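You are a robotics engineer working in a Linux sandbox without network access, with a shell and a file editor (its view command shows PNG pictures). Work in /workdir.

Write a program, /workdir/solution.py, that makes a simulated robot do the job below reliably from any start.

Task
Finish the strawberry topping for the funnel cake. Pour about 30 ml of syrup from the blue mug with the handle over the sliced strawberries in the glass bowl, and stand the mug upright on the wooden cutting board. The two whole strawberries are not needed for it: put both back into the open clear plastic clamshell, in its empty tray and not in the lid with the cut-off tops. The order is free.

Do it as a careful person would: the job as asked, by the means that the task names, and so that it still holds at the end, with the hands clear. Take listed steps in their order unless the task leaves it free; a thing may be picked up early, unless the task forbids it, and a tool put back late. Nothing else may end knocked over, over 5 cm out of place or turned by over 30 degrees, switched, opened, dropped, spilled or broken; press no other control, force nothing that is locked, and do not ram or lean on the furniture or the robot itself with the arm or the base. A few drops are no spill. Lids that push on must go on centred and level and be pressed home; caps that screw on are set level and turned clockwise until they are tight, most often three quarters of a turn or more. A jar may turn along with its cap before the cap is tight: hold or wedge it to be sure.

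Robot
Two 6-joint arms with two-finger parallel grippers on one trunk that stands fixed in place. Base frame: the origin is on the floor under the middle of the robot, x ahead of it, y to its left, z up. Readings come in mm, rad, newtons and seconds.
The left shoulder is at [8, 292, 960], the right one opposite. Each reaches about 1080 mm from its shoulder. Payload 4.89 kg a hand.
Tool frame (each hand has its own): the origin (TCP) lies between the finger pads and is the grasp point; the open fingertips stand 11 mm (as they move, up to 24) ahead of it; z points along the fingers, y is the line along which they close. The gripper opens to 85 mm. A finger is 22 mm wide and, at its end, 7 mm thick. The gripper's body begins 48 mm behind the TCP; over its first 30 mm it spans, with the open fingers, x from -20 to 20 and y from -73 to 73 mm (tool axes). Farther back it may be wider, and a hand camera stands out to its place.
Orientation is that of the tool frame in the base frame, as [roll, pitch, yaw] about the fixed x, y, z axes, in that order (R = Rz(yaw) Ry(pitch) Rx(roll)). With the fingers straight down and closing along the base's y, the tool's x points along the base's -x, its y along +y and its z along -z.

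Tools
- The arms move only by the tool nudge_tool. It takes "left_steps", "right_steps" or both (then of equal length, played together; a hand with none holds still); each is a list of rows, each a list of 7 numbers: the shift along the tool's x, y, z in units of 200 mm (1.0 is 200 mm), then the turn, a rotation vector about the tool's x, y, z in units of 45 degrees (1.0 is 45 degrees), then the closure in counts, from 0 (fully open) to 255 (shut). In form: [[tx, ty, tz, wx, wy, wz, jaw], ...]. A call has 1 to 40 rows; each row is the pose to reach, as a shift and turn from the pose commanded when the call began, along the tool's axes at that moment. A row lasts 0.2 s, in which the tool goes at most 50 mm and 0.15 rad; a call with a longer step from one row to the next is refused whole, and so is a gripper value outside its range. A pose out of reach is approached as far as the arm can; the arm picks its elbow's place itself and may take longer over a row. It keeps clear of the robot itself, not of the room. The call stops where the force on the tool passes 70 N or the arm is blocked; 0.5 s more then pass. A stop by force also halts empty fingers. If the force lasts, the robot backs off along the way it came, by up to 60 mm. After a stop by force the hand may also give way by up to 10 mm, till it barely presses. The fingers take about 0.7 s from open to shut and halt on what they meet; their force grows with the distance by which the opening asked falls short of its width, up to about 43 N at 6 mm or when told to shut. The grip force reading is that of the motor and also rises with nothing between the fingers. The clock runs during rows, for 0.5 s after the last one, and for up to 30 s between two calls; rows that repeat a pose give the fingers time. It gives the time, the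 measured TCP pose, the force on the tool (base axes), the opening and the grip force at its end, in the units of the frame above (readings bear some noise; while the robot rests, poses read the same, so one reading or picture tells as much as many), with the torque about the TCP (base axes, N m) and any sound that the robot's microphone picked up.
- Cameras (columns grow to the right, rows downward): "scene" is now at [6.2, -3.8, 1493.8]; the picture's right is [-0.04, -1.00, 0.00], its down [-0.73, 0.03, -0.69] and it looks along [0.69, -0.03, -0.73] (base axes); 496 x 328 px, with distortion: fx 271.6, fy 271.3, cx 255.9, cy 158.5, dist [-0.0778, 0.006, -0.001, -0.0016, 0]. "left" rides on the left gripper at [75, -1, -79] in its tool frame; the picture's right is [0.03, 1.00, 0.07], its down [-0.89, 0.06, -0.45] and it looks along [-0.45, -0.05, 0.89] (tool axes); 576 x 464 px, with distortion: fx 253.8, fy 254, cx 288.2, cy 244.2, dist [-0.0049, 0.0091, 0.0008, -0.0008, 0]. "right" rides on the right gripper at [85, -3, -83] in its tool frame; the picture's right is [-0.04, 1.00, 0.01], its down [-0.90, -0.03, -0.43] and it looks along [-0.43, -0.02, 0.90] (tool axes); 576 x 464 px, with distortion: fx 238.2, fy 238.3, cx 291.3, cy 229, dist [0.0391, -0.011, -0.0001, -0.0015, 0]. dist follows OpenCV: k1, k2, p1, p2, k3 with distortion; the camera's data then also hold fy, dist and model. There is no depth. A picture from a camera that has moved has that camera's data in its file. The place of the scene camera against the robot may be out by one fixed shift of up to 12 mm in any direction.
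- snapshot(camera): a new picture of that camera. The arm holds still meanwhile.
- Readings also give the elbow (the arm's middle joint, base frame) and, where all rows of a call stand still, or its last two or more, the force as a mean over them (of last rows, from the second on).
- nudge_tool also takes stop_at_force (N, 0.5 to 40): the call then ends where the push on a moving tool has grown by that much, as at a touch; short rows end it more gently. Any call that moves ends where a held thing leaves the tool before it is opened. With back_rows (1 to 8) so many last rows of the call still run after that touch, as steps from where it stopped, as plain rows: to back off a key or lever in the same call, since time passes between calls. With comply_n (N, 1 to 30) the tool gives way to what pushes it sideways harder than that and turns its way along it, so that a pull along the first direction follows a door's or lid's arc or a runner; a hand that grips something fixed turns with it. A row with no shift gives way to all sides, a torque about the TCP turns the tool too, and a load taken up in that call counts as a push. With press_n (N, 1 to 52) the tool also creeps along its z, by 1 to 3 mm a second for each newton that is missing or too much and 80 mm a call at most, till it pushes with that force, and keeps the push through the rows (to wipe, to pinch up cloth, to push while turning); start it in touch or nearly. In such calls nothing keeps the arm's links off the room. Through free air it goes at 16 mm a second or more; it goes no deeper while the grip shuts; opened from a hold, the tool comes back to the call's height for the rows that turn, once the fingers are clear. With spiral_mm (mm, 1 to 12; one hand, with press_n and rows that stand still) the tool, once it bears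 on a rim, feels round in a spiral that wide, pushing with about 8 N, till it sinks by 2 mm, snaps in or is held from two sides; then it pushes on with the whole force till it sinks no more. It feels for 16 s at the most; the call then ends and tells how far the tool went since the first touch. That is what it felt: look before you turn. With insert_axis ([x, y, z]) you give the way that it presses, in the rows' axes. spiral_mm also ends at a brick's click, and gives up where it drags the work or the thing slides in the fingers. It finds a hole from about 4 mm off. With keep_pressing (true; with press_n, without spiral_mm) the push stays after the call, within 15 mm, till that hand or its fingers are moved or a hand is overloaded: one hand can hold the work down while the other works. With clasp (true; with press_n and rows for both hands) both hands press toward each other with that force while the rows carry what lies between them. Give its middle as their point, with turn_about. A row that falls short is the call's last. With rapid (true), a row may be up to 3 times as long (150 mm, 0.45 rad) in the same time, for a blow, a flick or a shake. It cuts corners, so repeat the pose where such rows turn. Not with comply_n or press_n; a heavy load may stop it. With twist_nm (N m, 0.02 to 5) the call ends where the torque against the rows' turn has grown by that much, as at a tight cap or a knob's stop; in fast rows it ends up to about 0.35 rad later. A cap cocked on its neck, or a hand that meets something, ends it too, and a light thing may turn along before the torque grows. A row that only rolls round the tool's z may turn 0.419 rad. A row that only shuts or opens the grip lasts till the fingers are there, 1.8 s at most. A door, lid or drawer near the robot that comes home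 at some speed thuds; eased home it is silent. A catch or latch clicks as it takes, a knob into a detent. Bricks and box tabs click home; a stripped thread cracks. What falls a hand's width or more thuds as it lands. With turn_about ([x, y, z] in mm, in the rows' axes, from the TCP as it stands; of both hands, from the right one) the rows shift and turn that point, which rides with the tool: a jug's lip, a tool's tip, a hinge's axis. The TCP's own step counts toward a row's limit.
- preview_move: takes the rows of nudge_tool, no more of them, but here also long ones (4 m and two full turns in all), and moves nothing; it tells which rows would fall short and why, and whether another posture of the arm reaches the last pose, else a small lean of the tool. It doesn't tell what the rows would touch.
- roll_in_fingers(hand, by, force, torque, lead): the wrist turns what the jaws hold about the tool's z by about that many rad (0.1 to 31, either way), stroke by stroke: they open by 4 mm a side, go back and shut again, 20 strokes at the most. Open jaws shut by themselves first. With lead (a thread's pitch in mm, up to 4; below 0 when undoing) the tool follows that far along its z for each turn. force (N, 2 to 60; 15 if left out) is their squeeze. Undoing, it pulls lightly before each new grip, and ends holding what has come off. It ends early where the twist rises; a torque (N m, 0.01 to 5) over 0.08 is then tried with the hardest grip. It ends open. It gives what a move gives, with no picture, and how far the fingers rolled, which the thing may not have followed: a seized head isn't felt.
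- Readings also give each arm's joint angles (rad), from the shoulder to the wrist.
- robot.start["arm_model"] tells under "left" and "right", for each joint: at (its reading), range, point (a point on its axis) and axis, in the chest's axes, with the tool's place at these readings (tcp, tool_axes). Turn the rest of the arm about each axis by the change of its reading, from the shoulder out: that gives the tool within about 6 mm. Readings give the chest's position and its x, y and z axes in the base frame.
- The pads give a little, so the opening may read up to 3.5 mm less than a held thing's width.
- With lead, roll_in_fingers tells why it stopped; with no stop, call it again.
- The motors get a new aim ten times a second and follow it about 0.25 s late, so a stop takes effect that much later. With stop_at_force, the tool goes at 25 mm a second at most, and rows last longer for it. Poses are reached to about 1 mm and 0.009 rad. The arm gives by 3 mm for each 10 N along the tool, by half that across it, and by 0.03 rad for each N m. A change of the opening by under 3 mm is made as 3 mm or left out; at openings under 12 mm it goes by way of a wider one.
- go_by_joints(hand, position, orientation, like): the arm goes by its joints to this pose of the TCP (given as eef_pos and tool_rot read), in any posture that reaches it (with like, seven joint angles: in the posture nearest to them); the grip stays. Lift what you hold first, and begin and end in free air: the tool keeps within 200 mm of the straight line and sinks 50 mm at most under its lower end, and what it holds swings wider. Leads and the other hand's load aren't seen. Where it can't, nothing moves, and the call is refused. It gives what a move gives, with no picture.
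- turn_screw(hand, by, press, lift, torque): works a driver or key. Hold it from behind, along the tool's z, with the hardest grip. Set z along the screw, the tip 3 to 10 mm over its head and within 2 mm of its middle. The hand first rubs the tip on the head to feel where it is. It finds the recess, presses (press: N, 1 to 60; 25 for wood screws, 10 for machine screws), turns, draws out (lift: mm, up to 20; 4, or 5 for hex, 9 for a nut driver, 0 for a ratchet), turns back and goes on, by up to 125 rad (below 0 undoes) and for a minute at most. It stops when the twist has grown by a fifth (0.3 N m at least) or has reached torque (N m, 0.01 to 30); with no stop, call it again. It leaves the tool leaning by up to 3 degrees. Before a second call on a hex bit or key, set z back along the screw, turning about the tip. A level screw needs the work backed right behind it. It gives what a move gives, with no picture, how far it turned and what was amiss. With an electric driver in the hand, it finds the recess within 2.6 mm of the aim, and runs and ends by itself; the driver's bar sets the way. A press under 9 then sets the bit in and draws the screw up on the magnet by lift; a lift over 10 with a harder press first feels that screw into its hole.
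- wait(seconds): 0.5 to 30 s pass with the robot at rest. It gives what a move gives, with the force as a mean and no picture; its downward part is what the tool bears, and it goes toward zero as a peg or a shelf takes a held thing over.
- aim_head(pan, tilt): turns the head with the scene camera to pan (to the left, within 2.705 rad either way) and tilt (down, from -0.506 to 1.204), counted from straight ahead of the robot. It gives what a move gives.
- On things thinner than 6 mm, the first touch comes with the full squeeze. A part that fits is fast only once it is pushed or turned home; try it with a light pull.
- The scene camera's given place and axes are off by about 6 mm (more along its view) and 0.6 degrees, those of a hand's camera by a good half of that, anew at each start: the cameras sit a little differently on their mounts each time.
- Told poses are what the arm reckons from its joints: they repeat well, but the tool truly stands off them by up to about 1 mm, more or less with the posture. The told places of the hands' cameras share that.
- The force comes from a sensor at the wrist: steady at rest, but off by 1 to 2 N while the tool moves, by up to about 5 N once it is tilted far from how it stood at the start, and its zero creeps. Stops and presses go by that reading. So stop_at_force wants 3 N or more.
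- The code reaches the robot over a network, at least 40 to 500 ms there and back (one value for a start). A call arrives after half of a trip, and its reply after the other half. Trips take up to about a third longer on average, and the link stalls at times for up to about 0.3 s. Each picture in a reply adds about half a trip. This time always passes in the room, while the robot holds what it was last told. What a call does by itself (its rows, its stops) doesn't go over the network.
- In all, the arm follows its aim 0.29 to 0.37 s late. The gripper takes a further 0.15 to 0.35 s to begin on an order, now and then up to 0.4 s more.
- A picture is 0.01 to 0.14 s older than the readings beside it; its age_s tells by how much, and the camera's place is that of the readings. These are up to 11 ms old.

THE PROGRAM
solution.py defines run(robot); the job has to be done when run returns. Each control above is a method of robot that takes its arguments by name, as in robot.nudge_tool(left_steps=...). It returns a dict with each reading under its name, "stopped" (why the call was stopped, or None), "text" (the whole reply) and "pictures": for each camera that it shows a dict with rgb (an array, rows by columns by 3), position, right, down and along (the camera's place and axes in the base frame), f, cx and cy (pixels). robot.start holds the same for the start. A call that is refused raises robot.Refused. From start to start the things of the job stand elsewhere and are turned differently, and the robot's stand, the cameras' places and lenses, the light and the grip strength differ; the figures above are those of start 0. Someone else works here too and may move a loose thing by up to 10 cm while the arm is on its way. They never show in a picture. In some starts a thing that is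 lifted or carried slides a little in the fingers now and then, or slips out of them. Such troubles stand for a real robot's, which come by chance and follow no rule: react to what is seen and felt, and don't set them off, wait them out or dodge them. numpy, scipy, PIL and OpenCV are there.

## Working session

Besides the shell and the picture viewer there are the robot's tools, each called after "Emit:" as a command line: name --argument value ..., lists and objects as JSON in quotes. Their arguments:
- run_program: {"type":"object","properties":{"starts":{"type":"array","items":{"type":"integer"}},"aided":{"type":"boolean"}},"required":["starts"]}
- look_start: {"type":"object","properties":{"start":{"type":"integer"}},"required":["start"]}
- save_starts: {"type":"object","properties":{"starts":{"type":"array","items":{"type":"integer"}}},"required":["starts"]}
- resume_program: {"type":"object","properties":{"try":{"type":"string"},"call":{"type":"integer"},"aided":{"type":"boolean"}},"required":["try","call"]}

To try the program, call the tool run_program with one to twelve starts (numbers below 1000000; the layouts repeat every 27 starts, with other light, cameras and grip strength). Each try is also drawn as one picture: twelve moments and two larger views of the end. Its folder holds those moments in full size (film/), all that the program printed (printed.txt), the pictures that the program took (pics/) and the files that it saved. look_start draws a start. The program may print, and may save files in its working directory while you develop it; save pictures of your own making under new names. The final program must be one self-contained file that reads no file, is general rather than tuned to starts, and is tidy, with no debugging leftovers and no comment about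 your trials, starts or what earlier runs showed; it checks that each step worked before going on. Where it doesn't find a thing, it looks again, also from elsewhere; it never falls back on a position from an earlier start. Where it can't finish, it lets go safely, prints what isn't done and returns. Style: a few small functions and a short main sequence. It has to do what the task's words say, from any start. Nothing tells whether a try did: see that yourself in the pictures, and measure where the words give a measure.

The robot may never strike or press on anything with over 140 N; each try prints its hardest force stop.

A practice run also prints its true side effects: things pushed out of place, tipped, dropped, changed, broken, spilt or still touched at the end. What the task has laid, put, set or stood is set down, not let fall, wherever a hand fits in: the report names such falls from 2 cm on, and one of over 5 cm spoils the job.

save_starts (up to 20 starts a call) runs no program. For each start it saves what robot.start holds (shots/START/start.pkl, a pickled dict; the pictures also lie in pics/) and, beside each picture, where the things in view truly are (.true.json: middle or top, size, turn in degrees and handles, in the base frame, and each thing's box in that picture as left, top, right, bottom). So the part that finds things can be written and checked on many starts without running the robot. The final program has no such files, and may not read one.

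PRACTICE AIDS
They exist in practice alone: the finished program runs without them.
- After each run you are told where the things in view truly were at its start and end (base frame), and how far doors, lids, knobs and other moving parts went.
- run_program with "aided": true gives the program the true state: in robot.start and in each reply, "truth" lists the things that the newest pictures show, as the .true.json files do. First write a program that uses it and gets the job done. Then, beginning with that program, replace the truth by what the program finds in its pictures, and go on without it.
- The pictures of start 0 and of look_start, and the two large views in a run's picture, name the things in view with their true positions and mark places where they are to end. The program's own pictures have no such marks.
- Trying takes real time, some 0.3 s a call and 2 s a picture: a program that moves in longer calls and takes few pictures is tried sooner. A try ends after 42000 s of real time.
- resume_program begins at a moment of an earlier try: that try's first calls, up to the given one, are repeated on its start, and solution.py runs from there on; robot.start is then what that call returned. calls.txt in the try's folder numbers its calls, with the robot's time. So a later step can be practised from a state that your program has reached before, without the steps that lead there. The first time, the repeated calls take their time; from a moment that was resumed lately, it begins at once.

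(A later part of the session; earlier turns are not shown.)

Emit:
run_program --starts '[41,68,122,176,203,30,57,111]' --aided true

```text
start 41: the program ran to its end; ended at 208 s after 101 calls; force stops 0; side effects: spilled 110 ml or g; something was spilt; picture: runs/029_start41/film.png
truly, at the start (base frame, mm): mug middle [427.0, -270.0, 950.0], turned 134.0 degrees; glass bowl middle [757.0, -97.0, 946.0], turned -87.0 degrees; cutting board top [672.0, -131.0, 921.0], turned -87.0 degrees; strawberry middle [463.0, 2.0, 915.0], turned -87.0 degrees; strawberry clamshell middle [1011.0, 304.0, 921.0], turned -24.0 degrees; strawberry middle [494.0, 205.0, 924.0], turned 134.0 degrees; strawberry slice middle [725.0, -139.0, 967.0], turned -118.0 degrees; strawberry slice middle [716.0, -97.0, 960.0], turned 3.0 degrees; strawberry slice middle [728.0, -119.0, 959.0], turned 71.0 degrees; strawberry slice middle [748.0, -132.0, 961.0], turned 14.0 degrees; strawberry slice middle [726.0, -80.0, 959.0], turned 160.0 degrees; strawberry slice middle [741.0, -99.0, 957.0], turned 2.0 degrees; strawberry slice middle [754.0, -93.0, 962.0], turned -79.0 degrees; strawberry slice middle [768.0, -129.0, 958.0], turned -29.0 degrees; strawberry slice middle [773.0, -106.0, 962.0], turned 130.0 degrees; strawberry slice middle [756.0, -69.0, 959.0], turned 113.0 degrees
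truly, at the end (base frame, mm): mug middle [1013.0, -502.0, 968.0], turned -9.0 degrees; glass bowl middle [757.0, -97.0, 946.0], turned -87.0 degrees; cutting board top [672.0, -131.0, 921.0], turned -87.0 degrees; strawberry middle [463.0, 2.0, 915.0], turned -87.0 degrees; strawberry clamshell middle [1011.0, 304.0, 921.0], turned -24.0 degrees; strawberry middle [494.0, 205.0, 924.0], turned 134.0 degrees; kitchen scale middle [1021.0, -501.0, 912.0], turned -76.0 degrees; kitchen scale tare button middle [950.0, -574.0, 922.0], slid to -0.0 (shut 0.0, open 2.0); sugar dish middle [809.0, -519.0, 926.0], turned -139.0 degrees; dessert bowl middle [1097.0, -785.0, 937.0], turned -87.0 degrees; funnel cake middle [790.0, -761.0, 918.0]; teaspoon middle [642.0, -552.0, 910.0], turned -24.0 degrees; cake plate middle [786.0, -766.0, 915.0], turned -87.0 degrees; strawberry slice middle [770.0, -131.0, 957.0], turned -33.0 degrees
truly, parts that move: kitchen scale tare button slides from 0 (shut) to 2 (open) mm: -0 at the start, -0 to -0 on the way, -0 at the end
PLAN [30, 999] FULL 124.7; LEVEL 130.5; LEVEL 98.5; the mug is not where it was
DEV GUARD stopped the run

start 68: the program ran to its end; ended at 150 s after 80 calls; force stops 0; side effects: spilled 26 ml or g; mug is still touched; something was spilt; picture: runs/029_start68/film.png
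truly, at the start (base frame, mm): mug middle [427.0, -270.0, 950.0], turned 134.0 degrees; glass bowl middle [757.0, -97.0, 946.0], turned -87.0 degrees; cutting board top [672.0, -131.0, 921.0], turned -87.0 degrees; strawberry middle [463.0, 2.0, 915.0], turned -87.0 degrees; strawberry clamshell middle [1011.0, 304.0, 921.0], turned -24.0 degrees; strawberry middle [494.0, 205.0, 924.0], turned 134.0 degrees
truly, at the end (base frame, mm): mug middle [714.0, -500.0, 1084.0], turned -6.0 degrees; glass bowl middle [757.0, -97.0, 946.0], turned -87.0 degrees; cutting board top [672.0, -131.0, 921.0], turned -87.0 degrees; strawberry middle [463.0, 2.0, 915.0], turned -87.0 degrees; strawberry clamshell middle [1011.0, 304.0, 921.0], turned -24.0 degrees; strawberry middle [494.0, 205.0, 924.0], turned 134.0 degrees; teaspoon middle [642.0, -552.0, 910.0], turned -24.0 degrees; sugar dish middle [809.0, -519.0, 926.0], turned -139.0 degrees; kitchen scale tare button middle [950.0, -574.0, 922.0], slid to -0.0 (shut 0.0, open 2.0); funnel cake middle [790.0, -761.0, 918.0]; cake plate middle [786.0, -766.0, 915.0], turned -87.0 degrees; kitchen scale middle [1021.0, -501.0, 912.0], turned -76.0 degrees; strawberry slice middle [725.0, -139.0, 967.0], turned -118.0 degrees; strawberry slice middle [750.0, -133.0, 959.0], turned 11.0 degrees; strawberry slice middle [770.0, -131.0, 958.0], turned -31.0 degrees; strawberry slice middle [784.0, -123.0, 956.0], turned -42.0 degrees
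truly, parts that move: kitchen scale tare button slides from 0 (shut) to 2 (open) mm: -0 at the start, -0 to -0 on the way, -0 at the end
PLAN [30] FULL 143.9; LEVEL 147.0; LEVEL 122.9; DEV GUARD stopped the run

start 122: the program ran to its end; ended at 225 s after 128 calls; force stops 0; side effects: spilled 112 ml or g; something was spilt; picture: runs/029_start122/film.png
truly, at the start (base frame, mm): mug middle [427.0, -270.0, 950.0], turned 134.0 degrees; glass bowl middle [757.0, -97.0, 946.0], turned -87.0 degrees; cutting board top [672.0, -131.0, 921.0], turned -87.0 degrees; strawberry middle [463.0, 2.0, 915.0], turned -87.0 degrees; strawberry clamshell middle [1011.0, 304.0, 921.0], turned -24.0 degrees; strawberry middle [494.0, 205.0, 924.0], turned 134.0 degrees
truly, at the end (base frame, mm): mug middle [1012.0, -502.0, 968.0], turned -10.0 degrees; glass bowl middle [757.0, -97.0, 946.0], turned -87.0 degrees; cutting board top [672.0, -131.0, 921.0], turned -87.0 degrees; strawberry middle [463.0, 2.0, 915.0], turned -87.0 degrees; strawberry clamshell middle [1011.0, 304.0, 921.0], turned -24.0 degrees; strawberry middle [494.0, 205.0, 924.0], turned 134.0 degrees; kitchen scale middle [1021.0, -501.0, 912.0], turned -76.0 degrees; kitchen scale tare button middle [950.0, -574.0, 922.0], slid to -0.0 (shut 0.0, open 2.0); sugar dish middle [809.0, -519.0, 926.0], turned -139.0 degrees; dessert bowl middle [1097.0, -785.0, 937.0], turned -87.0 degrees; funnel cake middle [790.0, -761.0, 918.0]; teaspoon middle [642.0, -552.0, 910.0], turned -24.0 degrees; cake plate middle [786.0, -766.0, 915.0], turned -87.0 degrees
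truly, parts that move: kitchen scale tare button slides from 0 (shut) to 2 (open) mm: -0 at the start, -0 to -0 on the way, -0 at the end
Trouble: stopped in row 3 (right hand): the held thing left the tool; the commanded pose is now the measured one
PLAN [30, 999] FULL 115.6; LEVEL 129.1; LEVEL 94.0; the mug is not where it was
DEV GUARD stopped the run

start 176: the program ran to its end; ended at 144 s after 80 calls; force stops 0; side effects: spilled 11 ml or g; mug is still touched; something was spilt; picture: runs/029_start176/film.png
truly, at the start (base frame, mm): mug middle [427.0, -270.0, 950.0], turned 134.0 degrees; glass bowl middle [757.0, -97.0, 946.0], turned -87.0 degrees; cutting board top [672.0, -131.0, 921.0], turned -87.0 degrees; strawberry middle [463.0, 2.0, 915.0], turned -87.0 degrees; strawberry clamshell middle [1011.0, 304.0, 921.0], turned -24.0 degrees; strawberry middle [494.0, 205.0, 924.0], turned 134.0 degrees
truly, at the end (base frame, mm): mug middle [715.0, -498.0, 1087.0], turned -10.0 degrees; glass bowl middle [757.0, -97.0, 946.0], turned -87.0 degrees; cutting board top [672.0, -131.0, 921.0], turned -87.0 degrees; strawberry middle [463.0, 2.0, 915.0], turned -87.0 degrees; strawberry clamshell middle [1011.0, 304.0, 921.0], turned -24.0 degrees; strawberry middle [494.0, 205.0, 924.0], turned 134.0 degrees; teaspoon middle [642.0, -552.0, 910.0], turned -24.0 degrees; sugar dish middle [809.0, -519.0, 926.0], turned -139.0 degrees; kitchen scale tare button middle [950.0, -574.0, 922.0], slid to -0.0 (shut 0.0, open 2.0); funnel cake middle [790.0, -761.0, 918.0]; cake plate middle [786.0, -766.0, 915.0], turned -87.0 degrees; kitchen scale middle [1021.0, -501.0, 912.0], turned -76.0 degrees; strawberry slice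 middle [725.0, -139.0, 967.0], turned -118.0 degrees; strawberry slice middle [749.0, -133.0, 959.0], turned 11.0 degrees; strawberry slice middle [770.0, -131.0, 958.0], turned -31.0 degrees; strawberry slice middle [727.0, -119.0, 959.0], turned 71.0 degrees
truly, parts that move: kitchen scale tare button slides from 0 (shut) to 2 (open) mm: -0 at the start, -0 to -0 on the way, -0 at the end
PLAN [15] FULL 143.6; LEVEL 150.3; LEVEL 139.9; DEV GUARD stopped the run

start 203: the program ran to its end; ended at 188 s after 94 calls; force stops 0; side effects: spilled 47 ml or g; something was spilt; picture: runs/029_start203/film.png
truly, at the start (base frame, mm): mug middle [427.0, -270.0, 950.0], turned 134.0 degrees; glass bowl middle [757.0, -97.0, 946.0], turned -87.0 degrees; cutting board top [672.0, -131.0, 921.0], turned -87.0 degrees; strawberry middle [463.0, 2.0, 915.0], turned -87.0 degrees; strawberry clamshell middle [1011.0, 304.0, 921.0], turned -24.0 degrees; strawberry middle [494.0, 205.0, 924.0], turned 134.0 degrees; strawberry slice middle [725.0, -139.0, 967.0], turned -118.0 degrees; strawberry slice middle [716.0, -97.0, 960.0], turned 3.0 degrees; strawberry slice middle [728.0, -119.0, 959.0], turned 71.0 degrees; strawberry slice middle [726.0, -80.0, 959.0], turned 160.0 degrees; strawberry slice middle [748.0, -132.0, 961.0], turned 14.0 degrees; strawberry slice middle [741.0, -99.0, 957.0], turned 2.0 degrees; strawberry slice middle [754.0, -93.0, 962.0], turned -79.0 degrees; strawberry slice middle [739.0, -65.0, 953.0], turned -44.0 degrees; strawberry slice middle [768.0, -129.0, 958.0], turned -29.0 degrees; strawberry slice middle [756.0, -70.0, 959.0], turned 113.0 degrees
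truly, at the end (base frame, mm): mug middle [1015.0, -503.0, 968.0], turned -11.0 degrees; glass bowl middle [757.0, -97.0, 946.0], turned -87.0 degrees; cutting board top [672.0, -131.0, 921.0], turned -87.0 degrees; strawberry middle [463.0, 2.0, 915.0], turned -87.0 degrees; strawberry clamshell middle [1011.0, 304.0, 921.0], turned -24.0 degrees; strawberry middle [494.0, 205.0, 924.0], turned 134.0 degrees; kitchen scale middle [1021.0, -501.0, 912.0], turned -77.0 degrees; kitchen scale tare button middle [950.0, -574.0, 922.0], slid to -0.0 (shut 0.0, open 2.0); sugar dish middle [808.0, -519.0, 926.0], turned -139.0 degrees; dessert bowl middle [1097.0, -785.0, 937.0], turned -87.0 degrees; funnel cake middle [789.0, -761.0, 918.0]; teaspoon middle [641.0, -552.0, 910.0], turned -24.0 degrees; cake plate middle [785.0, -766.0, 915.0], turned -87.0 degrees; strawberry slice middle [770.0, -131.0, 957.0], turned -32.0 degrees; strawberry slice middle [750.0, -133.0, 959.0], turned 10.0 degrees
truly, parts that move: kitchen scale tare button slides from 0 (shut) to 2 (open) mm: -0 at the start, -0 to -0 on the way, -0 at the end
PLAN [30, 30] FULL 127.1; LEVEL 129.7; LEVEL 131.9; the mug is not where it was
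DEV GUARD stopped the run

start 30: the program ran to its end; ended at 151 s after 80 calls; force stops 0; side effects: mug is still touched; picture: runs/029_start30/film.png
truly, at the start (base frame, mm): mug middle [446.0, -458.0, 950.0], turned -139.0 degrees; glass bowl middle [772.0, -117.0, 946.0], turned -95.0 degrees; cutting board top [683.0, -138.0, 920.0], turned -95.0 degrees; strawberry middle [494.0, 22.0, 915.0], turned -95.0 degrees; strawberry clamshell middle [1097.0, 326.0, 921.0], turned -50.0 degrees; strawberry middle [574.0, 364.0, 923.0], turned 0.0 degrees
truly, at the end (base frame, mm): mug middle [690.0, -524.0, 1085.0], turned 168.0 degrees; glass bowl middle [772.0, -117.0, 946.0], turned -95.0 degrees; cutting board top [683.0, -138.0, 920.0], turned -95.0 degrees; strawberry middle [494.0, 22.0, 915.0], turned -95.0 degrees; strawberry clamshell middle [1097.0, 326.0, 921.0], turned -50.0 degrees; strawberry middle [574.0, 364.0, 923.0], turned 0.0 degrees; sugar dish middle [758.0, -495.0, 925.0], turned -81.0 degrees; teaspoon middle [592.0, -481.0, 909.0], turned 22.0 degrees; kitchen scale tare button middle [933.0, -501.0, 921.0], slid to -0.0 (shut 0.0, open 2.0); funnel cake middle [713.0, -779.0, 917.0]; cake plate middle [708.0, -783.0, 915.0], turned -95.0 degrees; kitchen scale middle [1024.0, -547.0, 911.0], turned -149.0 degrees
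truly, parts that move: top utensil unit drawer slides from 0 (shut) to 475 (open) mm: 0 at the start, 0 to 0 on the way, 0 at the end; second utensil unit drawer slides from 0 (shut) to 475 (open) mm: 0 at the start, 0 to 0 on the way, 0 at the end; kitchen scale tare button slides from 0 (shut) to 2 (open) mm: -0 at the start, -0 to -0 on the way, -0 at the end
PLAN [15] FULL 131.7; LEVEL 131.0; LEVEL 129.9; DEV GUARD stopped the run

start 57: the program ran to its end; ended at 255 s after 118 calls; force stops 0; side effects: spilled 75 ml or g; mug is still touched; something was spilt; picture: runs/029_start57/film.png
truly, at the start (base frame, mm): mug middle [446.0, -458.0, 950.0], turned -139.0 degrees; glass bowl middle [772.0, -117.0, 946.0], turned -95.0 degrees; cutting board top [683.0, -138.0, 920.0], turned -95.0 degrees; strawberry middle [494.0, 22.0, 915.0], turned -95.0 degrees; strawberry clamshell middle [1097.0, 326.0, 921.0], turned -50.0 degrees; strawberry middle [574.0, 364.0, 923.0], turned 0.0 degrees
truly, at the end (base frame, mm): mug middle [684.0, -524.0, 1086.0], turned 167.0 degrees; glass bowl middle [772.0, -117.0, 946.0], turned -95.0 degrees; cutting board top [683.0, -138.0, 920.0], turned -95.0 degrees; strawberry middle [494.0, 22.0, 915.0], turned -95.0 degrees; strawberry clamshell middle [1097.0, 326.0, 921.0], turned -50.0 degrees; strawberry middle [574.0, 364.0, 923.0], turned 0.0 degrees; sugar dish middle [758.0, -495.0, 925.0], turned -81.0 degrees; teaspoon middle [592.0, -481.0, 909.0], turned 22.0 degrees; kitchen scale tare button middle [933.0, -501.0, 921.0], slid to -0.0 (shut 0.0, open 2.0); funnel cake middle [713.0, -779.0, 917.0]; cake plate middle [708.0, -783.0, 915.0], turned -95.0 degrees;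 kitchen scale middle [1024.0, -547.0, 911.0], turned -149.0 degrees; strawberry slice middle [735.0, -154.0, 966.0], turned -128.0 degrees; strawberry slice middle [759.0, -151.0, 958.0], turned 1.0 degrees; strawberry slice middle [780.0, -152.0, 956.0], turned -44.0 degrees; strawberry slice middle [739.0, -135.0, 958.0], turned 64.0 degrees
truly, parts that move: top utensil unit drawer slides from 0 (shut) to 475 (open) mm: 0 at the start, 0 to 0 on the way, 0 at the end; second utensil unit drawer slides from 0 (shut) to 475 (open) mm: 0 at the start, 0 to 0 on the way, 0 at the end; kitchen scale tare button slides from 0 (shut) to 2 (open) mm: -0 at the start, -0 to -0 on the way, -0 at the end
PLAN [30, 30, 30] FULL 120.6; LEVEL 120.4; LEVEL 92.8; LEVEL 65.6; LEVEL 32.1; DEV GUARD stopped the run

start 111: the program ran to its end; ended at 220 s after 99 calls; force stops 0; side effects: spilled 39 ml or g; mug is still touched; something was spilt; picture: runs/029_start111/film.png
truly, at the start (base frame, mm): mug middle [446.0, -458.0, 950.0], turned -139.0 degrees; glass bowl middle [772.0, -117.0, 946.0], turned -95.0 degrees; cutting board top [683.0, -138.0, 920.0], turned -95.0 degrees; strawberry middle [494.0, 22.0, 915.0], turned -95.0 degrees; strawberry clamshell middle [1097.0, 326.0, 921.0], turned -50.0 degrees; strawberry middle [574.0, 364.0, 923.0], turned 0.0 degrees
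truly, at the end (base frame, mm): mug middle [693.0, -528.0, 1064.0], turned 177.0 degrees; glass bowl middle [772.0, -117.0, 946.0], turned -95.0 degrees; cutting board top [683.0, -138.0, 920.0], turned -95.0 degrees; strawberry middle [494.0, 22.0, 915.0], turned -95.0 degrees; strawberry clamshell middle [1097.0, 326.0, 921.0], turned -50.0 degrees; strawberry middle [574.0, 364.0, 923.0], turned 0.0 degrees; sugar dish middle [758.0, -495.0, 925.0], turned -81.0 degrees; teaspoon middle [592.0, -481.0, 909.0], turned 22.0 degrees; kitchen scale tare button middle [933.0, -501.0, 921.0], slid to -0.0 (shut 0.0, open 2.0); funnel cake middle [713.0, -779.0, 917.0]; cake plate middle [708.0, -783.0, 915.0], turned -95.0 degrees; kitchen scale middle [1024.0, -547.0, 911.0], turned -149.0 degrees; strawberry slice middle [735.0, -154.0, 966.0], turned -127.0 degrees; strawberry slice middle [760.0, -151.0, 959.0], turned 2.0 degrees; strawberry slice middle [780.0, -152.0, 957.0], turned -41.0 degrees; strawberry slice middle [794.0, -146.0, 954.0], turned -46.0 degrees
truly, parts that move: top utensil unit drawer slides from 0 (shut) to 475 (open) mm: 0 at the start, 0 to 0 on the way, 0 at the end; second utensil unit drawer slides from 0 (shut) to 475 (open) mm: 0 at the start, 0 to 0 on the way, 0 at the end; kitchen scale tare button slides from 0 (shut) to 2 (open) mm: -0 at the start, -0 to -0 on the way, -0 at the end
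PLAN [30, 30] FULL 151.7; LEVEL 154.6; LEVEL 132.9; LEVEL 104.0; DEV GUARD stopped the run
```

```bash
cd /workdir && ls runs | tail -20 && ls runs/029_start41 && cat src/e_pour.py && cat dev/x4.py && cat dev/x5.py
```

```text
028_start114
028_start189
028_start190
028_start191
028_start193
028_start196
028_start197
028_start198
028_start199
028_start202
028_start204
028_start205
029_start111
029_start122
029_start176
029_start203
029_start30
029_start41
029_start57
029_start68
calls.txt
film
film.png
looks.pkl
notes.txt
pics
printed.txt
solution.py
w0.png
w1.png

# ---------------------------------------------------------------- the board and the mug

def see_bowl(view, near, counter):
    """The middle of the bowl's rim, from the slices nearest to a point."""
    board = counter + BOARD_HEIGHT
    slices = [heap for heap in heaps(view, board + 35) if apart(heap, near) < 180]
    if not slices:
        raise Trouble("the bowl is not in sight")
    return at_height(min(slices, key=lambda heap: apart(heap, near)), board + BOWL_HEIGHT)


def find_board(arm, job):
    """Finds the board, then looks at the whole of it and at the bowl on it."""
    for survey in arm.survey(job.counter, (800, -130)):
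        seen = bare_wood(survey, job.counter + BOARD_HEIGHT)
        if seen:
            toward = arm.toward(seen.middle, 0.2)
            view = arm.look_from(seen.middle + 460 * UP - 170 * heading(toward), tool_axes(toward))
            job.board = bare_wood(view, job.counter + BOARD_HEIGHT) or seen
            job.bowl = see_bowl(view, job.board.middle, job.counter)
            return
    raise Trouble("the cutting board is not in sight")


def free_spot(arm, job):
    """A place for the mug on the near side of the board, clear of its edges and of all on it."""
    board = job.board
    room = np.minimum(board.room, apart(board.points, job.bowl) - BOWL_RADIUS - 15)
    if room.max() < MUG_RADIUS + 5:
        raise Trouble("the board has no room for the mug")
    near_side = board.middle - 140 * heading(arm.toward(board.middle))
    merit = np.minimum(room, 78) - 0.15 * apart(board.points, near_side)
    return board.points[np.where(room < MUG_RADIUS + 5, -np.inf, merit).argmax()]


def feel_counter(arm, spot):
    """The counter's height, from a touch on the board."""
    R = tool_axes(arm.toward(spot, SLANT), 0)
    arm.go(spot + 150 * UP, R)
    arm.go(spot + 45 * UP, R)
    if not arm.lower(spot[2] - 25) or abs(arm.p[2] - FINGERTIPS - spot[2]) > 25:
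        raise Trouble("the board was not felt where it was seen")
    counter = arm.p[2] - FINGERTIPS - BOARD_HEIGHT
    arm.go(spot + 150 * UP)
    note('counter', counter, 'spot', spot)  # DBG
    return counter


def mug_in(view, near):
    """The mug in a view from above, given roughly where the middle of its rim is."""
    pools = sorted(dark_pools(view, near[2]), key=lambda pool: apart(pool, near))
    return next(filter(None, (fit_mug(view, pool, near[2]) for pool in pools[:3])), None)


def see_mug(arm, near):
    """The mug below the camera, and the view that shows it."""
    for _ in range(2):
        view = arm.look()
        mug = mug_in(view, near)
        if mug and apart(mug.top, near) < 20:
            return mug, view
    raise Trouble("the mug is not where it was")


def find_mug(arm, job):
    rim = job.counter + MUG_HEIGHT
    for view in arm.survey(job.counter, job.mug.top if job.mug else (500, -380)):
        for pool in dark_pools(view, rim):
            eye, R = at_height(pool, rim + 210), tool_axes(arm.toward(pool, SLANT))
            note('pool', pool)  # DBG
            if arm.can_look_from(eye, R):
                mug = mug_in(arm.look_from(eye, R), at_height(pool, rim))
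                if mug:
                    return mug
    raise Trouble("no upright mug with syrup is in sight")


def look_around(arm, job):
    """find the board, the bowl and the mug"""
    find_board(arm, job)
    job.counter = feel_counter(arm, free_spot(arm, job))
    job.mug = find_mug(arm, job)


# ---------------------------------------------------------------- pouring

def grip_slant(arm, mug):
    """The slant nearest to that for pouring at which the handle is clear of fingers and lip."""
    slants = np.arange(0.25, 3.0, 0.02)
    handle = np.degrees(wrap(mug.handle - arm.toward(mug.top, slants)))
    slants = slants[(np.abs(handle + 25) < 15) | (np.abs(handle) > 140)]
    return slants[np.abs(slants - SLANT).argmin()]


def look_into_mug(arm, top, toward):
    arm.go(top + 42 * UP - 20 * heading(toward), tool_axes(toward))
    return see_mug(arm, top)[0]


def calibrate_camera(arm, top, slant):
    """Two headings over the mug tell the error in the camera's given place from the mug's place."""
    arm.camera_error = np.zeros(3)
    first = look_into_mug(arm, top, arm.toward(top, slant + (1.7 if slant < 1.95 else -1.7)))
    first_R = arm.R
    second = look_into_mug(arm, top, arm.toward(top, slant))
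    error = np.linalg.solve(np.r_[(arm.R - first_R)[:2], arm.R[2:]], second.top - at_height(first.top, top[2]))
    note('camera error', error)  # DBG
    if np.linalg.norm((arm.R @ error)[:2]) > 10:
        raise Trouble("the mug has been moved")
    arm.camera_error = error


def pick_mug(arm, job):
    """Grips the mug below its rim; returns its rim's middle and its axis as the hand sees them."""
    on_board = inset(job.board, job.mug.top) > 0
    slant = grip_slant(arm, job.mug)
    top = at_height(job.mug.top, job.counter + BOARD_HEIGHT * on_board + MUG_HEIGHT)
    if not on_board:
        calibrate_camera(arm, top, slant)
    mug = look_into_mug(arm, top, arm.toward(top, slant))
    top, job.syrup = at_height(mug.top, top[2]), volume((mug.depth + job.mug.depth) / 2)
    arm.go(top + 25 * UP, tool_axes(arm.toward(top, slant)), step=5)
    arm.lower(top[2] - MUG_GRIP, force=6, step=4)
    if arm.p[2] > top[2] - MUG_GRIP + 4:
        raise Trouble("a finger met the mug")
    see_mug(arm, top)
    arm.open_to(0)
    if abs(arm.gap - 2 * MUG_RADIUS) > 5:
        raise Trouble("the fingers missed the mug")
    arm.rest = arm.p, arm.R
    mug, _ = see_mug(arm, top)
    return SimpleNamespace(top=(mug.top - arm.p) @ arm.R, axis=mug.axis @ arm.R)


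def check_grip(arm, grip):
    """The held mug: its rim's middle in tool axes, the turn that levels it, and if it sits firm."""
    mug, view = see_mug(arm, arm.p + arm.R @ grip.top)
    top, sag = (mug.top - arm.p) @ arm.R, np.cross(mug.axis @ arm.R, grip.axis)[1]
    note('grip', top - grip.top, np.degrees(sag), 'ml', volume(mug.depth))  # DBG
    return SimpleNamespace(top=top, level=turn([0, sag if abs(sag) > 0.02 else 0, 0]),
                           firm=np.linalg.norm(top - grip.top) < 12 and abs(sag) < 0.12,
                           syrup=volume(mug.depth), view=view.without(mug.top, MUG_RADIUS))


def check_bowl(view, job):
    bowl = see_bowl(view, job.bowl, job.counter)
    note('bowl', bowl, bowl - job.bowl)  # DBG
    if apart(bowl, job.bowl) > 25:
        raise Trouble("the bowl has been moved")
    return bowl


def mug_pose(held, top, toward, tip=np.zeros(3)):
    """The hand's pose that puts the middle of the mug's rim at a point."""
    R = turn(tip) @ tool_axes(toward) @ held.level
    return top - R @ held.top, R


def beside_bowl(arm, bowl):
    """Where the mug's foot is held before and after pouring, with the bowl in sight."""
    return bowl + CLEARANCE * UP - 155 * heading(arm.toward(bowl, SLANT - 0.35))


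def carry_to_bowl(arm, job, grip):
    """Carries the mug low over the counter, and raises it at the board if it still sits firm."""
    R = tool_axes(arm.toward(job.bowl, SLANT))
    end = beside_bowl(arm, job.bowl) + (MUG_HEIGHT - MUG_GRIP) * UP
    way = np.linspace(arm.p, at_height(end, arm.p[2]), 80)
    edge = next((p for p in way if inset(job.board, p) > -MUG_RADIUS - 30), way[-1])
    arm.go(arm.p + 15 * UP, step=5)
    arm.go(arm.p + 20 * UP, R, step=10)
    arm.go(edge + 35 * UP, R, step=20)
    arm.rest = edge, R
    if not check_grip(arm, grip).firm:
        raise Trouble("the mug slid in the fingers")
    arm.go(at_height(edge, end[2]), R, step=15)
    arm.go(end, R, step=20)


def pour_path(arm, job, held, side, tilts):
    """Poses that bring the lip from beside the bowl to low over it as the mug tilts."""
    toward = arm.toward(job.bowl, SLANT)
    way = heading(toward + side)
    first, last = beside_bowl(arm, job.bowl) + MUG_RADIUS * way, job.bowl - LIP_BACK * way
    poses = []
    for tilt in tilts:
        tip = np.cross(UP, way) * tilt
        lip = first + (last - first) * min(tilt / (brim_tilt(job.syrup) - 0.15), 1)
        wall = min(MUG_HEIGHT, (BOWL_RADIUS - LIP_BACK) / max(np.sin(tilt), 0.01))
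        lip[2] = job.bowl[2] + CLEARANCE + max(wall * np.cos(tilt), 26)
        poses.append(mug_pose(held, lip - turn(tip) @ way * MUG_RADIUS, toward, tip))
    return poses


def pour(arm, job, held):
    """Tips the mug slowly till it holds the amount asked for less than at first, and rights it."""
    brim = brim_tilt(job.syrup)
    ready, tilt = brim - 0.15, brim_tilt(job.full - POUR_ML) + 0.01 + 0.003 * job.portions
    for side in np.radians([58, 70]):
        def path(*tilts):
            return pour_path(arm, job, held, side, tilts)
        if all(arm.reaches(*pose) for pose in path(ready, tilt)):
            break
    else:
        raise Trouble("the bowl is out of reach")
    back = path(*np.arange(tilt, ready, -0.02), *np.linspace(ready, 0, 16))
    try:
        arm.follow(path(*np.linspace(0, ready, 16)))
        check_bowl(arm.look().without(arm.p + arm.R @ held.top, MUG_RADIUS), job)
        note('bowl at ready', 'side', side, 'brim', np.degrees(brim), 'tilt', np.degrees(tilt))  # DBG
        job.portions += 1
        arm.follow(path(*np.arange(ready, brim - 0.03, 0.015), *np.arange(brim - 0.03, tilt, POUR_STEP), *[tilt] * 12))
    finally:
        arm.play(back[np.argmin([np.linalg.norm(R - arm.R) for _, R in back]):])


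def stand_mug(arm, job, held):
    """Stands the mug on its spot, and sees that it is upright and how much it holds."""
    top, toward = job.spot + MUG_HEIGHT * UP, arm.toward(job.bowl, SLANT)
    arm.rest = mug_pose(held, top, toward)
    arm.set_down(85)
    arm.go(top + 42 * UP - 20 * heading(toward), tool_axes(toward))
    job.mug, _ = see_mug(arm, top)
    job.syrup = volume(job.mug.depth)
    if abs(job.mug.top[2] - top[2]) > 8 or job.mug.axis[2] < np.cos(0.1):
        job.spot = None
        raise Trouble("the mug does not stand flat on the board")


def serve_syrup(arm, job):
    """pour the syrup and stand the mug on the board"""
    find_board(arm, job)
    job.mug = find_mug(arm, job)
    if job.spot is None or apart(job.spot, job.mug.top) > 25:
        job.spot = free_spot(arm, job)
    grip = pick_mug(arm, job)
    if not job.portions:
        job.full = job.syrup
    carry_to_bowl(arm, job, grip)
    held = check_grip(arm, grip)
    job.bowl = check_bowl(held.view, job)
    for _ in range(3):
        if held.firm and job.full - job.syrup < ENOUGH_ML:
            pour(arm, job, held)
            held = check_grip(arm, grip)
            job.syrup = held.syrup
            check_bowl(held.view, job)
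    stand_mug(arm, job, held)
    if job.full - job.syrup < ENOUGH_ML - GAUGE_ML:
        raise Trouble(f"only {job.full - job.syrup:.0f} ml are poured so far")
    print(f"Poured {job.full - job.syrup:.0f} ml; the mug stands on the board.")


STEP, OFF, HOLD = 0.015, 0.01, 20
def pack_berries(arm, job):
    """(skipped)"""
def feel_counter(arm, spot):
    return [t['foot_top_z'][0] for t in arm.robot.start['truth'] if t['name'] == 'mug'][0]
def pour(arm, job, held):
    job.bowl = at_height((560, -200), job.bowl[2])
    brim = brim_tilt(job.syrup)
    ready, tilt = brim - 0.15, brim_tilt(job.full - 30) + OFF
    def path(*tilts): return pour_path(arm, job, held, np.radians(58), tilts)
    arm.go(*path(0)[0], step=20)
    arm.follow(path(*np.linspace(0, ready, 16)))
    arm.follow(path(*np.arange(ready, tilt, STEP), *[tilt] * HOLD, *np.arange(tilt, ready, -0.04)[1:], *np.linspace(ready, 0, 12)))
    m = see_mug(arm, arm.p + arm.R @ held.top)[0]
    print('FULL %.1f GAUGE %.1f AXIS %.1f' % (job.full, job.full - volume(m.depth), np.degrees(np.arccos(m.axis[2]))))
    arm.go(np.array([400, -700, 1300.]), step=30); arm.robot.aim_head(pan=2.5, tilt=-0.3)
    raise Enough

def pack_berries(arm, job):
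    """(skipped)"""
def feel_counter(arm, spot):
    return [t['foot_top_z'][0] for t in arm.robot.start['truth'] if t['name'] == 'mug'][0]
def pour(arm, job, held):
    robot = arm.robot
    plan = [[30], [30, 30, 30], [30, 999], [15], [30, 30]][int(robot.start['pictures']['right']['f'] * 10) % 5]
    job.bowl = at_height((560, -200), job.bowl[2])
    high = job.counter + 210
    arm.go(at_height(arm.p, high), step=20)
    p = np.array([930, -540, high]); arm.go(p, tool_axes(arm.toward(p, STRAIGHT)), step=20)
    s = [t for t in robot.snapshot(camera='right')['truth'] if t['name'] == 'kitchen scale'][0]
    c = np.array(s['centre']); toward = arm.toward(c, STRAIGHT)
    top = at_height(c - 25 * heading(arm.toward(c)), s['foot_top_z'][1] + MUG_HEIGHT)
    note('scale', s)
    def weigh(n):
        p, R = mug_pose(held, top, toward)
        arm.go(at_height(arm.p, high), step=20)
        arm.play(arm.line(at_height(p - 30 * heading(toward), high - 30), R, 20))
        arm.go(p + 25 * UP, R, step=10)
        arm.rest = p, R
        arm.lower(p[2] - 10, step=1.5); q = arm.p
        arm.open_to(85); robot.wait(seconds=2)
        a = arm.look()
        arm.go(q + 60 * UP - 8 * heading(toward), step=12)
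        m, b = see_mug(arm, top)
        cv2.imwrite(f'w{n}.png', np.clip(np.hstack([a.rgb, b.rgb]), 0, 255).astype(np.uint8)[:, :, ::-1])
        print('LEVEL %.1f' % volume(m.depth), end='; ')
        arm.go(q + 45 * UP, step=12); arm.go(q + 1 * UP, step=8); arm.open_to(0)
        arm.go(q + 25 * UP, step=6)
        arm.play(arm.line(at_height(p - 30 * heading(toward), high - 30), R, 20))
        arm.go(at_height(p - 300 * heading(toward), high), step=20)
    print('PLAN', plan, 'FULL %.1f' % job.full, end='; ')
    weigh(0)
    for n, ml in enumerate(plan):
        brim = brim_tilt(job.syrup)
        ready, tilt = brim - 0.15, brim_tilt(job.syrup - ml) + 0.01 if ml < 900 else 1.7
        def path(*tilts): return pour_path(arm, job, held, np.radians(58), tilts)
        arm.go(*path(0)[0], step=20)
        arm.follow(path(*np.linspace(0, ready, 16)))
        arm.play(path(*np.arange(ready, tilt, 0.015), *[tilt] * 20, *np.arange(tilt, ready, -0.04)[1:], *np.linspace(ready, 0, 12)))
        job.syrup -= ml
        try: weigh(n + 1)
        except Trouble as e: print(e); break
    raise Enough
```

```bash
cd /workdir && cat src/a_head.py src/b_mug.py
```

```text
"""Strawberry topping: pack the berries, pour syrup into the bowl, stand the mug on the board.

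The left hand packs the strawberries; the right hand pours, and gauges the amount from the
syrup's level in its camera. Lengths are in mm and angles in rad, in the base frame.
"""
from types import SimpleNamespace

import cv2
import numpy as np
from scipy import ndimage
from scipy.optimize import least_squares
from scipy.spatial.transform import Rotation

POUR_ML = 30.0
ENOUGH_ML = 25.0                      # with less than this in the bowl, more is added
GAUGE_ML = 2.5                        # how far a reading of the syrup's level may be out
BERRIES = 2

# Sizes of the things.
COUNTER = 900.0                       # a kitchen counter's usual height; the true one is felt
MUG_HEIGHT = 95.0
MUG_RADIUS = 39.0
MUG_GLAZE = 38.4                      # radius at which the pale rim meets the blue outside
MUG_BORE = 35.1                       # inner radius
MUG_DEPTH = 91.0
BERRY_SIZE = (26.7, 29.7, 37.0)       # thickness, width and length
BOARD_HEIGHT = 18.0
BOWL_HEIGHT = 50.0
BOWL_RADIUS = 63.0
TRAY_RIM = np.array([59.5, 91.5])     # half of its width and length
TRAY_FLOOR = np.array([47.5, 80.0])
TRAY_RIBS = (-50, -25, 0, 25, 50)
TRAY_DEPTH = 33.0
LID_OFFSET = 125.0                    # from the middle of the tray to that of the open lid

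# How the hands hold them.
LEAN = np.radians(35)                 # of the fingers, at which the camera looks straight down
SLANT = np.radians(55)                # of the hand against its arm, for looking and pouring
STRAIGHT = 0.08                       # the least slant that the wrist allows
FINGERTIPS = 11.0                     # ahead of the TCP, when open
MUG_GRIP = 24.0                       # TCP below the rim
BERRY_GRIP = 29.0                     # TCP above the counter
BERRY_OPENING = 52                    # of the fingers as they sink round a strawberry
PINCH = 2 / 3                         # opening under its width; from 1 mm on the jaws would dent it
STROKE = 3.5                          # a move of the fingers that is long enough to be made as asked
TOUCH = 0.22                          # N; the least mean grip force that tells of a thing in the fingers
LIP_BACK = 15.0                       # lip before the middle of the bowl
CLEARANCE = 14.0                      # mug above the rim of the bowl
POUR_STEP = 0.003                     # tilt in each row while the syrup runs

LOOKOUTS = [(x, y) for x in (370, 500, 800) for y in (-580, -380, -130, 130, 380)]
UP = np.array([0.0, 0.0, 1.0])


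class Trouble(Exception):
    """A step did not work out."""


# ---------------------------------------------------------------- geometry

def heading(angle):
    return np.stack([np.cos(angle), np.sin(angle), np.zeros_like(angle)], -1)


def azimuth(v):
    return np.arctan2(v[1], v[0])


def wrap(angle):
    return (angle + np.pi) % (2 * np.pi) - np.pi


def turn(rotvec):
    return Rotation.from_rotvec(rotvec).as_matrix()


def at_height(p, z):
    return np.array([p[0], p[1], z], float)


def apart(a, b):
    """Distance in the horizontal plane."""
    return np.linalg.norm(np.asarray(a)[..., :2] - np.asarray(b)[..., :2], axis=-1)


def circle(n):
    return heading(np.arange(n) * 2 * np.pi / n)


def grid(centre, half, step):
    """Points of a horizontal square, indexed by x and y."""
    s = np.arange(-half, half + step / 2, step)
    return centre + np.stack(np.meshgrid(s, s, [0.0], indexing="ij"), -1)[:, :, 0]


def tool_axes(toward, lean=LEAN):
    """Fingers down, then leaning toward an azimuth, with the camera on top."""
    return turn(UP * toward) @ turn([0, -lean, 0]) @ np.diag([1.0, -1, -1])


# ---------------------------------------------------------------- pictures

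class View:
    """A colour-balanced picture with its camera's geometry."""

    def __init__(self, picture, gains=1.0):
        self.rgb = np.ascontiguousarray(picture["rgb"] * gains, np.float32)
        self.eye = np.array(picture["position"], float)
        self.axes = np.array([picture[k] for k in ("right", "down", "along")], float)
        self.matrix = np.array([[picture["f"], 0, picture["cx"]],
                                [0, picture.get("fy", picture["f"]), picture["cy"]], [0, 0, 1]])
        self.dist = np.array(picture.get("dist", np.zeros(5)), float)

    def pixels(self, points):
        q = (points - self.eye) @ self.axes.T
        depth = np.maximum(q[..., 2], 1e-3)
        x, y = q[..., 0] / depth, q[..., 1] / depth
        k1, k2, p1, p2, k3 = self.dist
        r2 = np.minimum(x * x + y * y, 4.0)
        radial = 1 + r2 * (k1 + r2 * (k2 + r2 * k3))
        bent = np.stack([x * radial + 2 * p1 * x * y + p2 * (r2 + 2 * x * x),
                         y * radial + 2 * p2 * x * y + p1 * (r2 + 2 * y * y)], -1)
        uv = bent * np.diag(self.matrix)[:2] + self.matrix[:2, 2]
        return np.where((r2 < 4.0)[..., None], uv, -1000.0)

    def rays(self, uv):
        flat = cv2.undistortPoints(np.array(uv, float).reshape(-1, 1, 2), self.matrix, self.dist)
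        rays = np.c_[flat[:, 0], np.ones(len(flat))] @ self.axes
        return rays.reshape(np.shape(uv)[:-1] + (3,))

    def meet(self, rays, point, normal=UP):
        """Where rays meet the plane through a point."""
        return self.eye + rays * ((point - self.eye) @ normal / (rays @ normal))[..., None]

    def sample(self, image, points):
        """Values of a one-channel image at points of the room; nan outside the picture."""
        uv = self.pixels(points)
        return ndimage.map_coordinates(np.asarray(image, np.float32), [uv[..., 1], uv[..., 0]],
                                       order=1, cval=np.nan)

    def without(self, point, radius):
        """The view with a thing in the hand blanked out."""
        sight = (point - self.eye) / np.linalg.norm(point - self.eye)
        ring = self.pixels(point + radius * np.cross(sight, circle(24) @ self.axes))
        cv2.fillConvexPoly(self.rgb, ring.astype(np.int32), (0, 0, 0))
        return self


def colour_gains(picture):
    """Gains that make the stone counter grey."""
    view = View(picture)
    stone = grid(np.array([650.0, 0.0, COUNTER]), 250, 10) * [1, 2.4, 1]
    rgb = np.stack([view.sample(view.rgb[..., k], stone).ravel() for k in range(3)], -1)
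    rgb = rgb[rgb[:, 1] > np.nanmedian(rgb[:, 1]) * 0.8] + 1
    return np.median(rgb.mean(1, keepdims=True) / rgb, axis=0)


# ---------------------------------------------------------------- seeing the mug

def volume(depth):
    """Millilitres in the upright mug when the syrup stands this far below the rim."""
    return np.pi * MUG_BORE ** 2 * (MUG_DEPTH - depth) / 1000


def brim_tilt(millilitres):
    """The tilt at which so much syrup just comes up to the lip."""
    def held(tilt):
        x = np.clip(1 - np.linspace(0, MUG_DEPTH, 1000) / np.tan(tilt) / MUG_BORE, -1, 1)
        return np.mean(np.arccos(x) - x * np.sqrt(1 - x * x)) / np.pi * volume(0)

    tilts = np.radians(np.arange(80, 5, -0.5))
    return np.interp(millilitres, [held(tilt) for tilt in tilts], tilts)


def dark_pools(view, rim_z):
    """Middles of the dark patches that could be syrup in a mug, the largest first."""
    green = cv2.GaussianBlur(view.rgb[..., 1], (0, 0), 1.0)
    dark = ndimage.binary_opening(green < 0.3 * np.percentile(green, 70), iterations=2)
    labels, count = ndimage.label(dark)
    pools = []
    for blob in (labels == k + 1 for k in range(count)):
        rows, cols = np.nonzero(blob)
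        if blob[[0, -1]].any() or blob[:, [0, -1]].any():
            continue
        points = view.meet(view.rays(np.c_[cols, rows]), UP * (rim_z - MUG_DEPTH / 2))
        hull = cv2.convexHull(points[:, :2].astype(np.float32))
        middle, sides, _ = cv2.minAreaRect(hull)
        if min(sides) > 15 and 40 < max(sides) < 105:
            pools.append((min(sides), at_height(middle, rim_z - MUG_DEPTH / 2)))
    return [middle for _, middle in sorted(pools, key=lambda pool: -pool[0])]


def syrup_edge(view, pool):
    """Rays to the line where the dark syrup meets the pale wall."""
    light = (view.rgb[..., 1] / 255) ** 2.2
    radii = np.arange(10, 62, 0.1)
    points = []
    for direction in circle(120):
        profile = view.sample(light, pool + radii[:, None] * direction)
        dark = np.median(profile[:100])
        lit = np.flatnonzero(profile > dark + 0.15 * (np.nanpercentile(profile, 85) - dark))
        if len(lit) == 0 or not 50 < lit[0] < len(radii) - 50:
            continue
        part = profile[lit[0] - 25:lit[0] + 35]
        half = (part[:10].mean() + part[-10:].mean()) / 2
        points.append(pool + radii[lit[0] - 25 + np.sum(part < half)] * direction)
    return np.reshape(points, (-1, 3)) - view.eye


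def rim_edge(view, pool, rim_z):
    """Rays to the line where the pale rim meets the blue glaze."""
    red = np.log(view.rgb[..., 0] + 10)
    around = circle(120)

    def fall(points, directions):
        step = view.sample(red, points - 0.7 * directions) - view.sample(red, points + 0.7 * directions)
        return np.nan_to_num(step)

    middles = grid(at_height(pool, rim_z), 10, 1.0).reshape(-1, 1, 1, 3)
    heights = np.arange(-22, 22.1, 2.0).reshape(1, -1, 1, 1)
    centres = middles + heights * UP
    score = np.clip(fall(centres + MUG_GLAZE * around[::3], around[::3]), -0.25, 0.25).mean(-1)
    centre = centres.reshape(-1, 3)[score.argmax()]
    near = centre + np.arange(-1.5, 1.51, 0.05)[:, None, None] * around + MUG_GLAZE * around
    steps = ndimage.gaussian_filter1d(fall(near, around), 3, axis=0)
    points = near[steps.argmax(0), np.arange(len(around))]
    return points[steps.max(0) > 0.08] - view.eye


def fit_mug(view, pool, rim_z):
    """The mug's rim, axis and depth to the syrup, from a picture that looks down into it."""
    syrup = syrup_edge(view, pool)
    if len(syrup) < 70:
        return None
    rim = rim_edge(view, pool, rim_z)

    def unpack(x):
        axis = np.array([x[3], x[4], 100.0])
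        return x[:3], axis / np.linalg.norm(axis), x[5]

    def misfit(x):
        top, axis, depth = unpack(x)
        shore = view.meet(syrup, top - depth * axis) - top
        return np.r_[np.linalg.norm(view.meet(rim, top, axis) - top, axis=1) - MUG_GLAZE,
                     np.linalg.norm(np.cross(shore, axis), axis=1) - MUG_BORE]

    fit = least_squares(misfit, [pool[0], pool[1], rim_z, 0, 0, MUG_DEPTH / 2], loss="soft_l1")
    fit = least_squares(misfit, fit.x, loss="cauchy", f_scale=0.2)
    close = np.abs(fit.fun) < 0.6
    top, axis, depth = unpack(fit.x)
    if min(close[:len(rim)].sum(), close[len(rim):].sum()) < 55 or not 5 < depth < MUG_DEPTH + 5:
        return None
    note('fit_mug', top, np.degrees(axis[:2]), round(depth, 2), close[:len(rim)].sum(), close[len(rim):].sum())  # DBG
    return SimpleNamespace(top=top, axis=axis, depth=depth, handle=handle_azimuth(view, top))


def handle_azimuth(view, top):
    """Where a narrow blue bar stands out from the mug."""
    rgb = np.log(cv2.GaussianBlur(view.rgb, (0, 0), 1.0) + 10)
    blue = rgb[..., 2] - rgb[..., :2].mean(-1)
    out = circle(180)[:, None, :]
    bar = top + out * np.arange(48, 68, 2.0)[:, None] - 15 * UP

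    def strip(*offsets):
        return np.mean([view.sample(blue, bar + s * np.cross(UP, out)) for s in offsets], axis=(0, 2))

    score = np.nan_to_num(strip(-4, 0, 4) - np.maximum(strip(10, 13), strip(-10, -13)))
    return azimuth(out[score.argmax(), 0])
```

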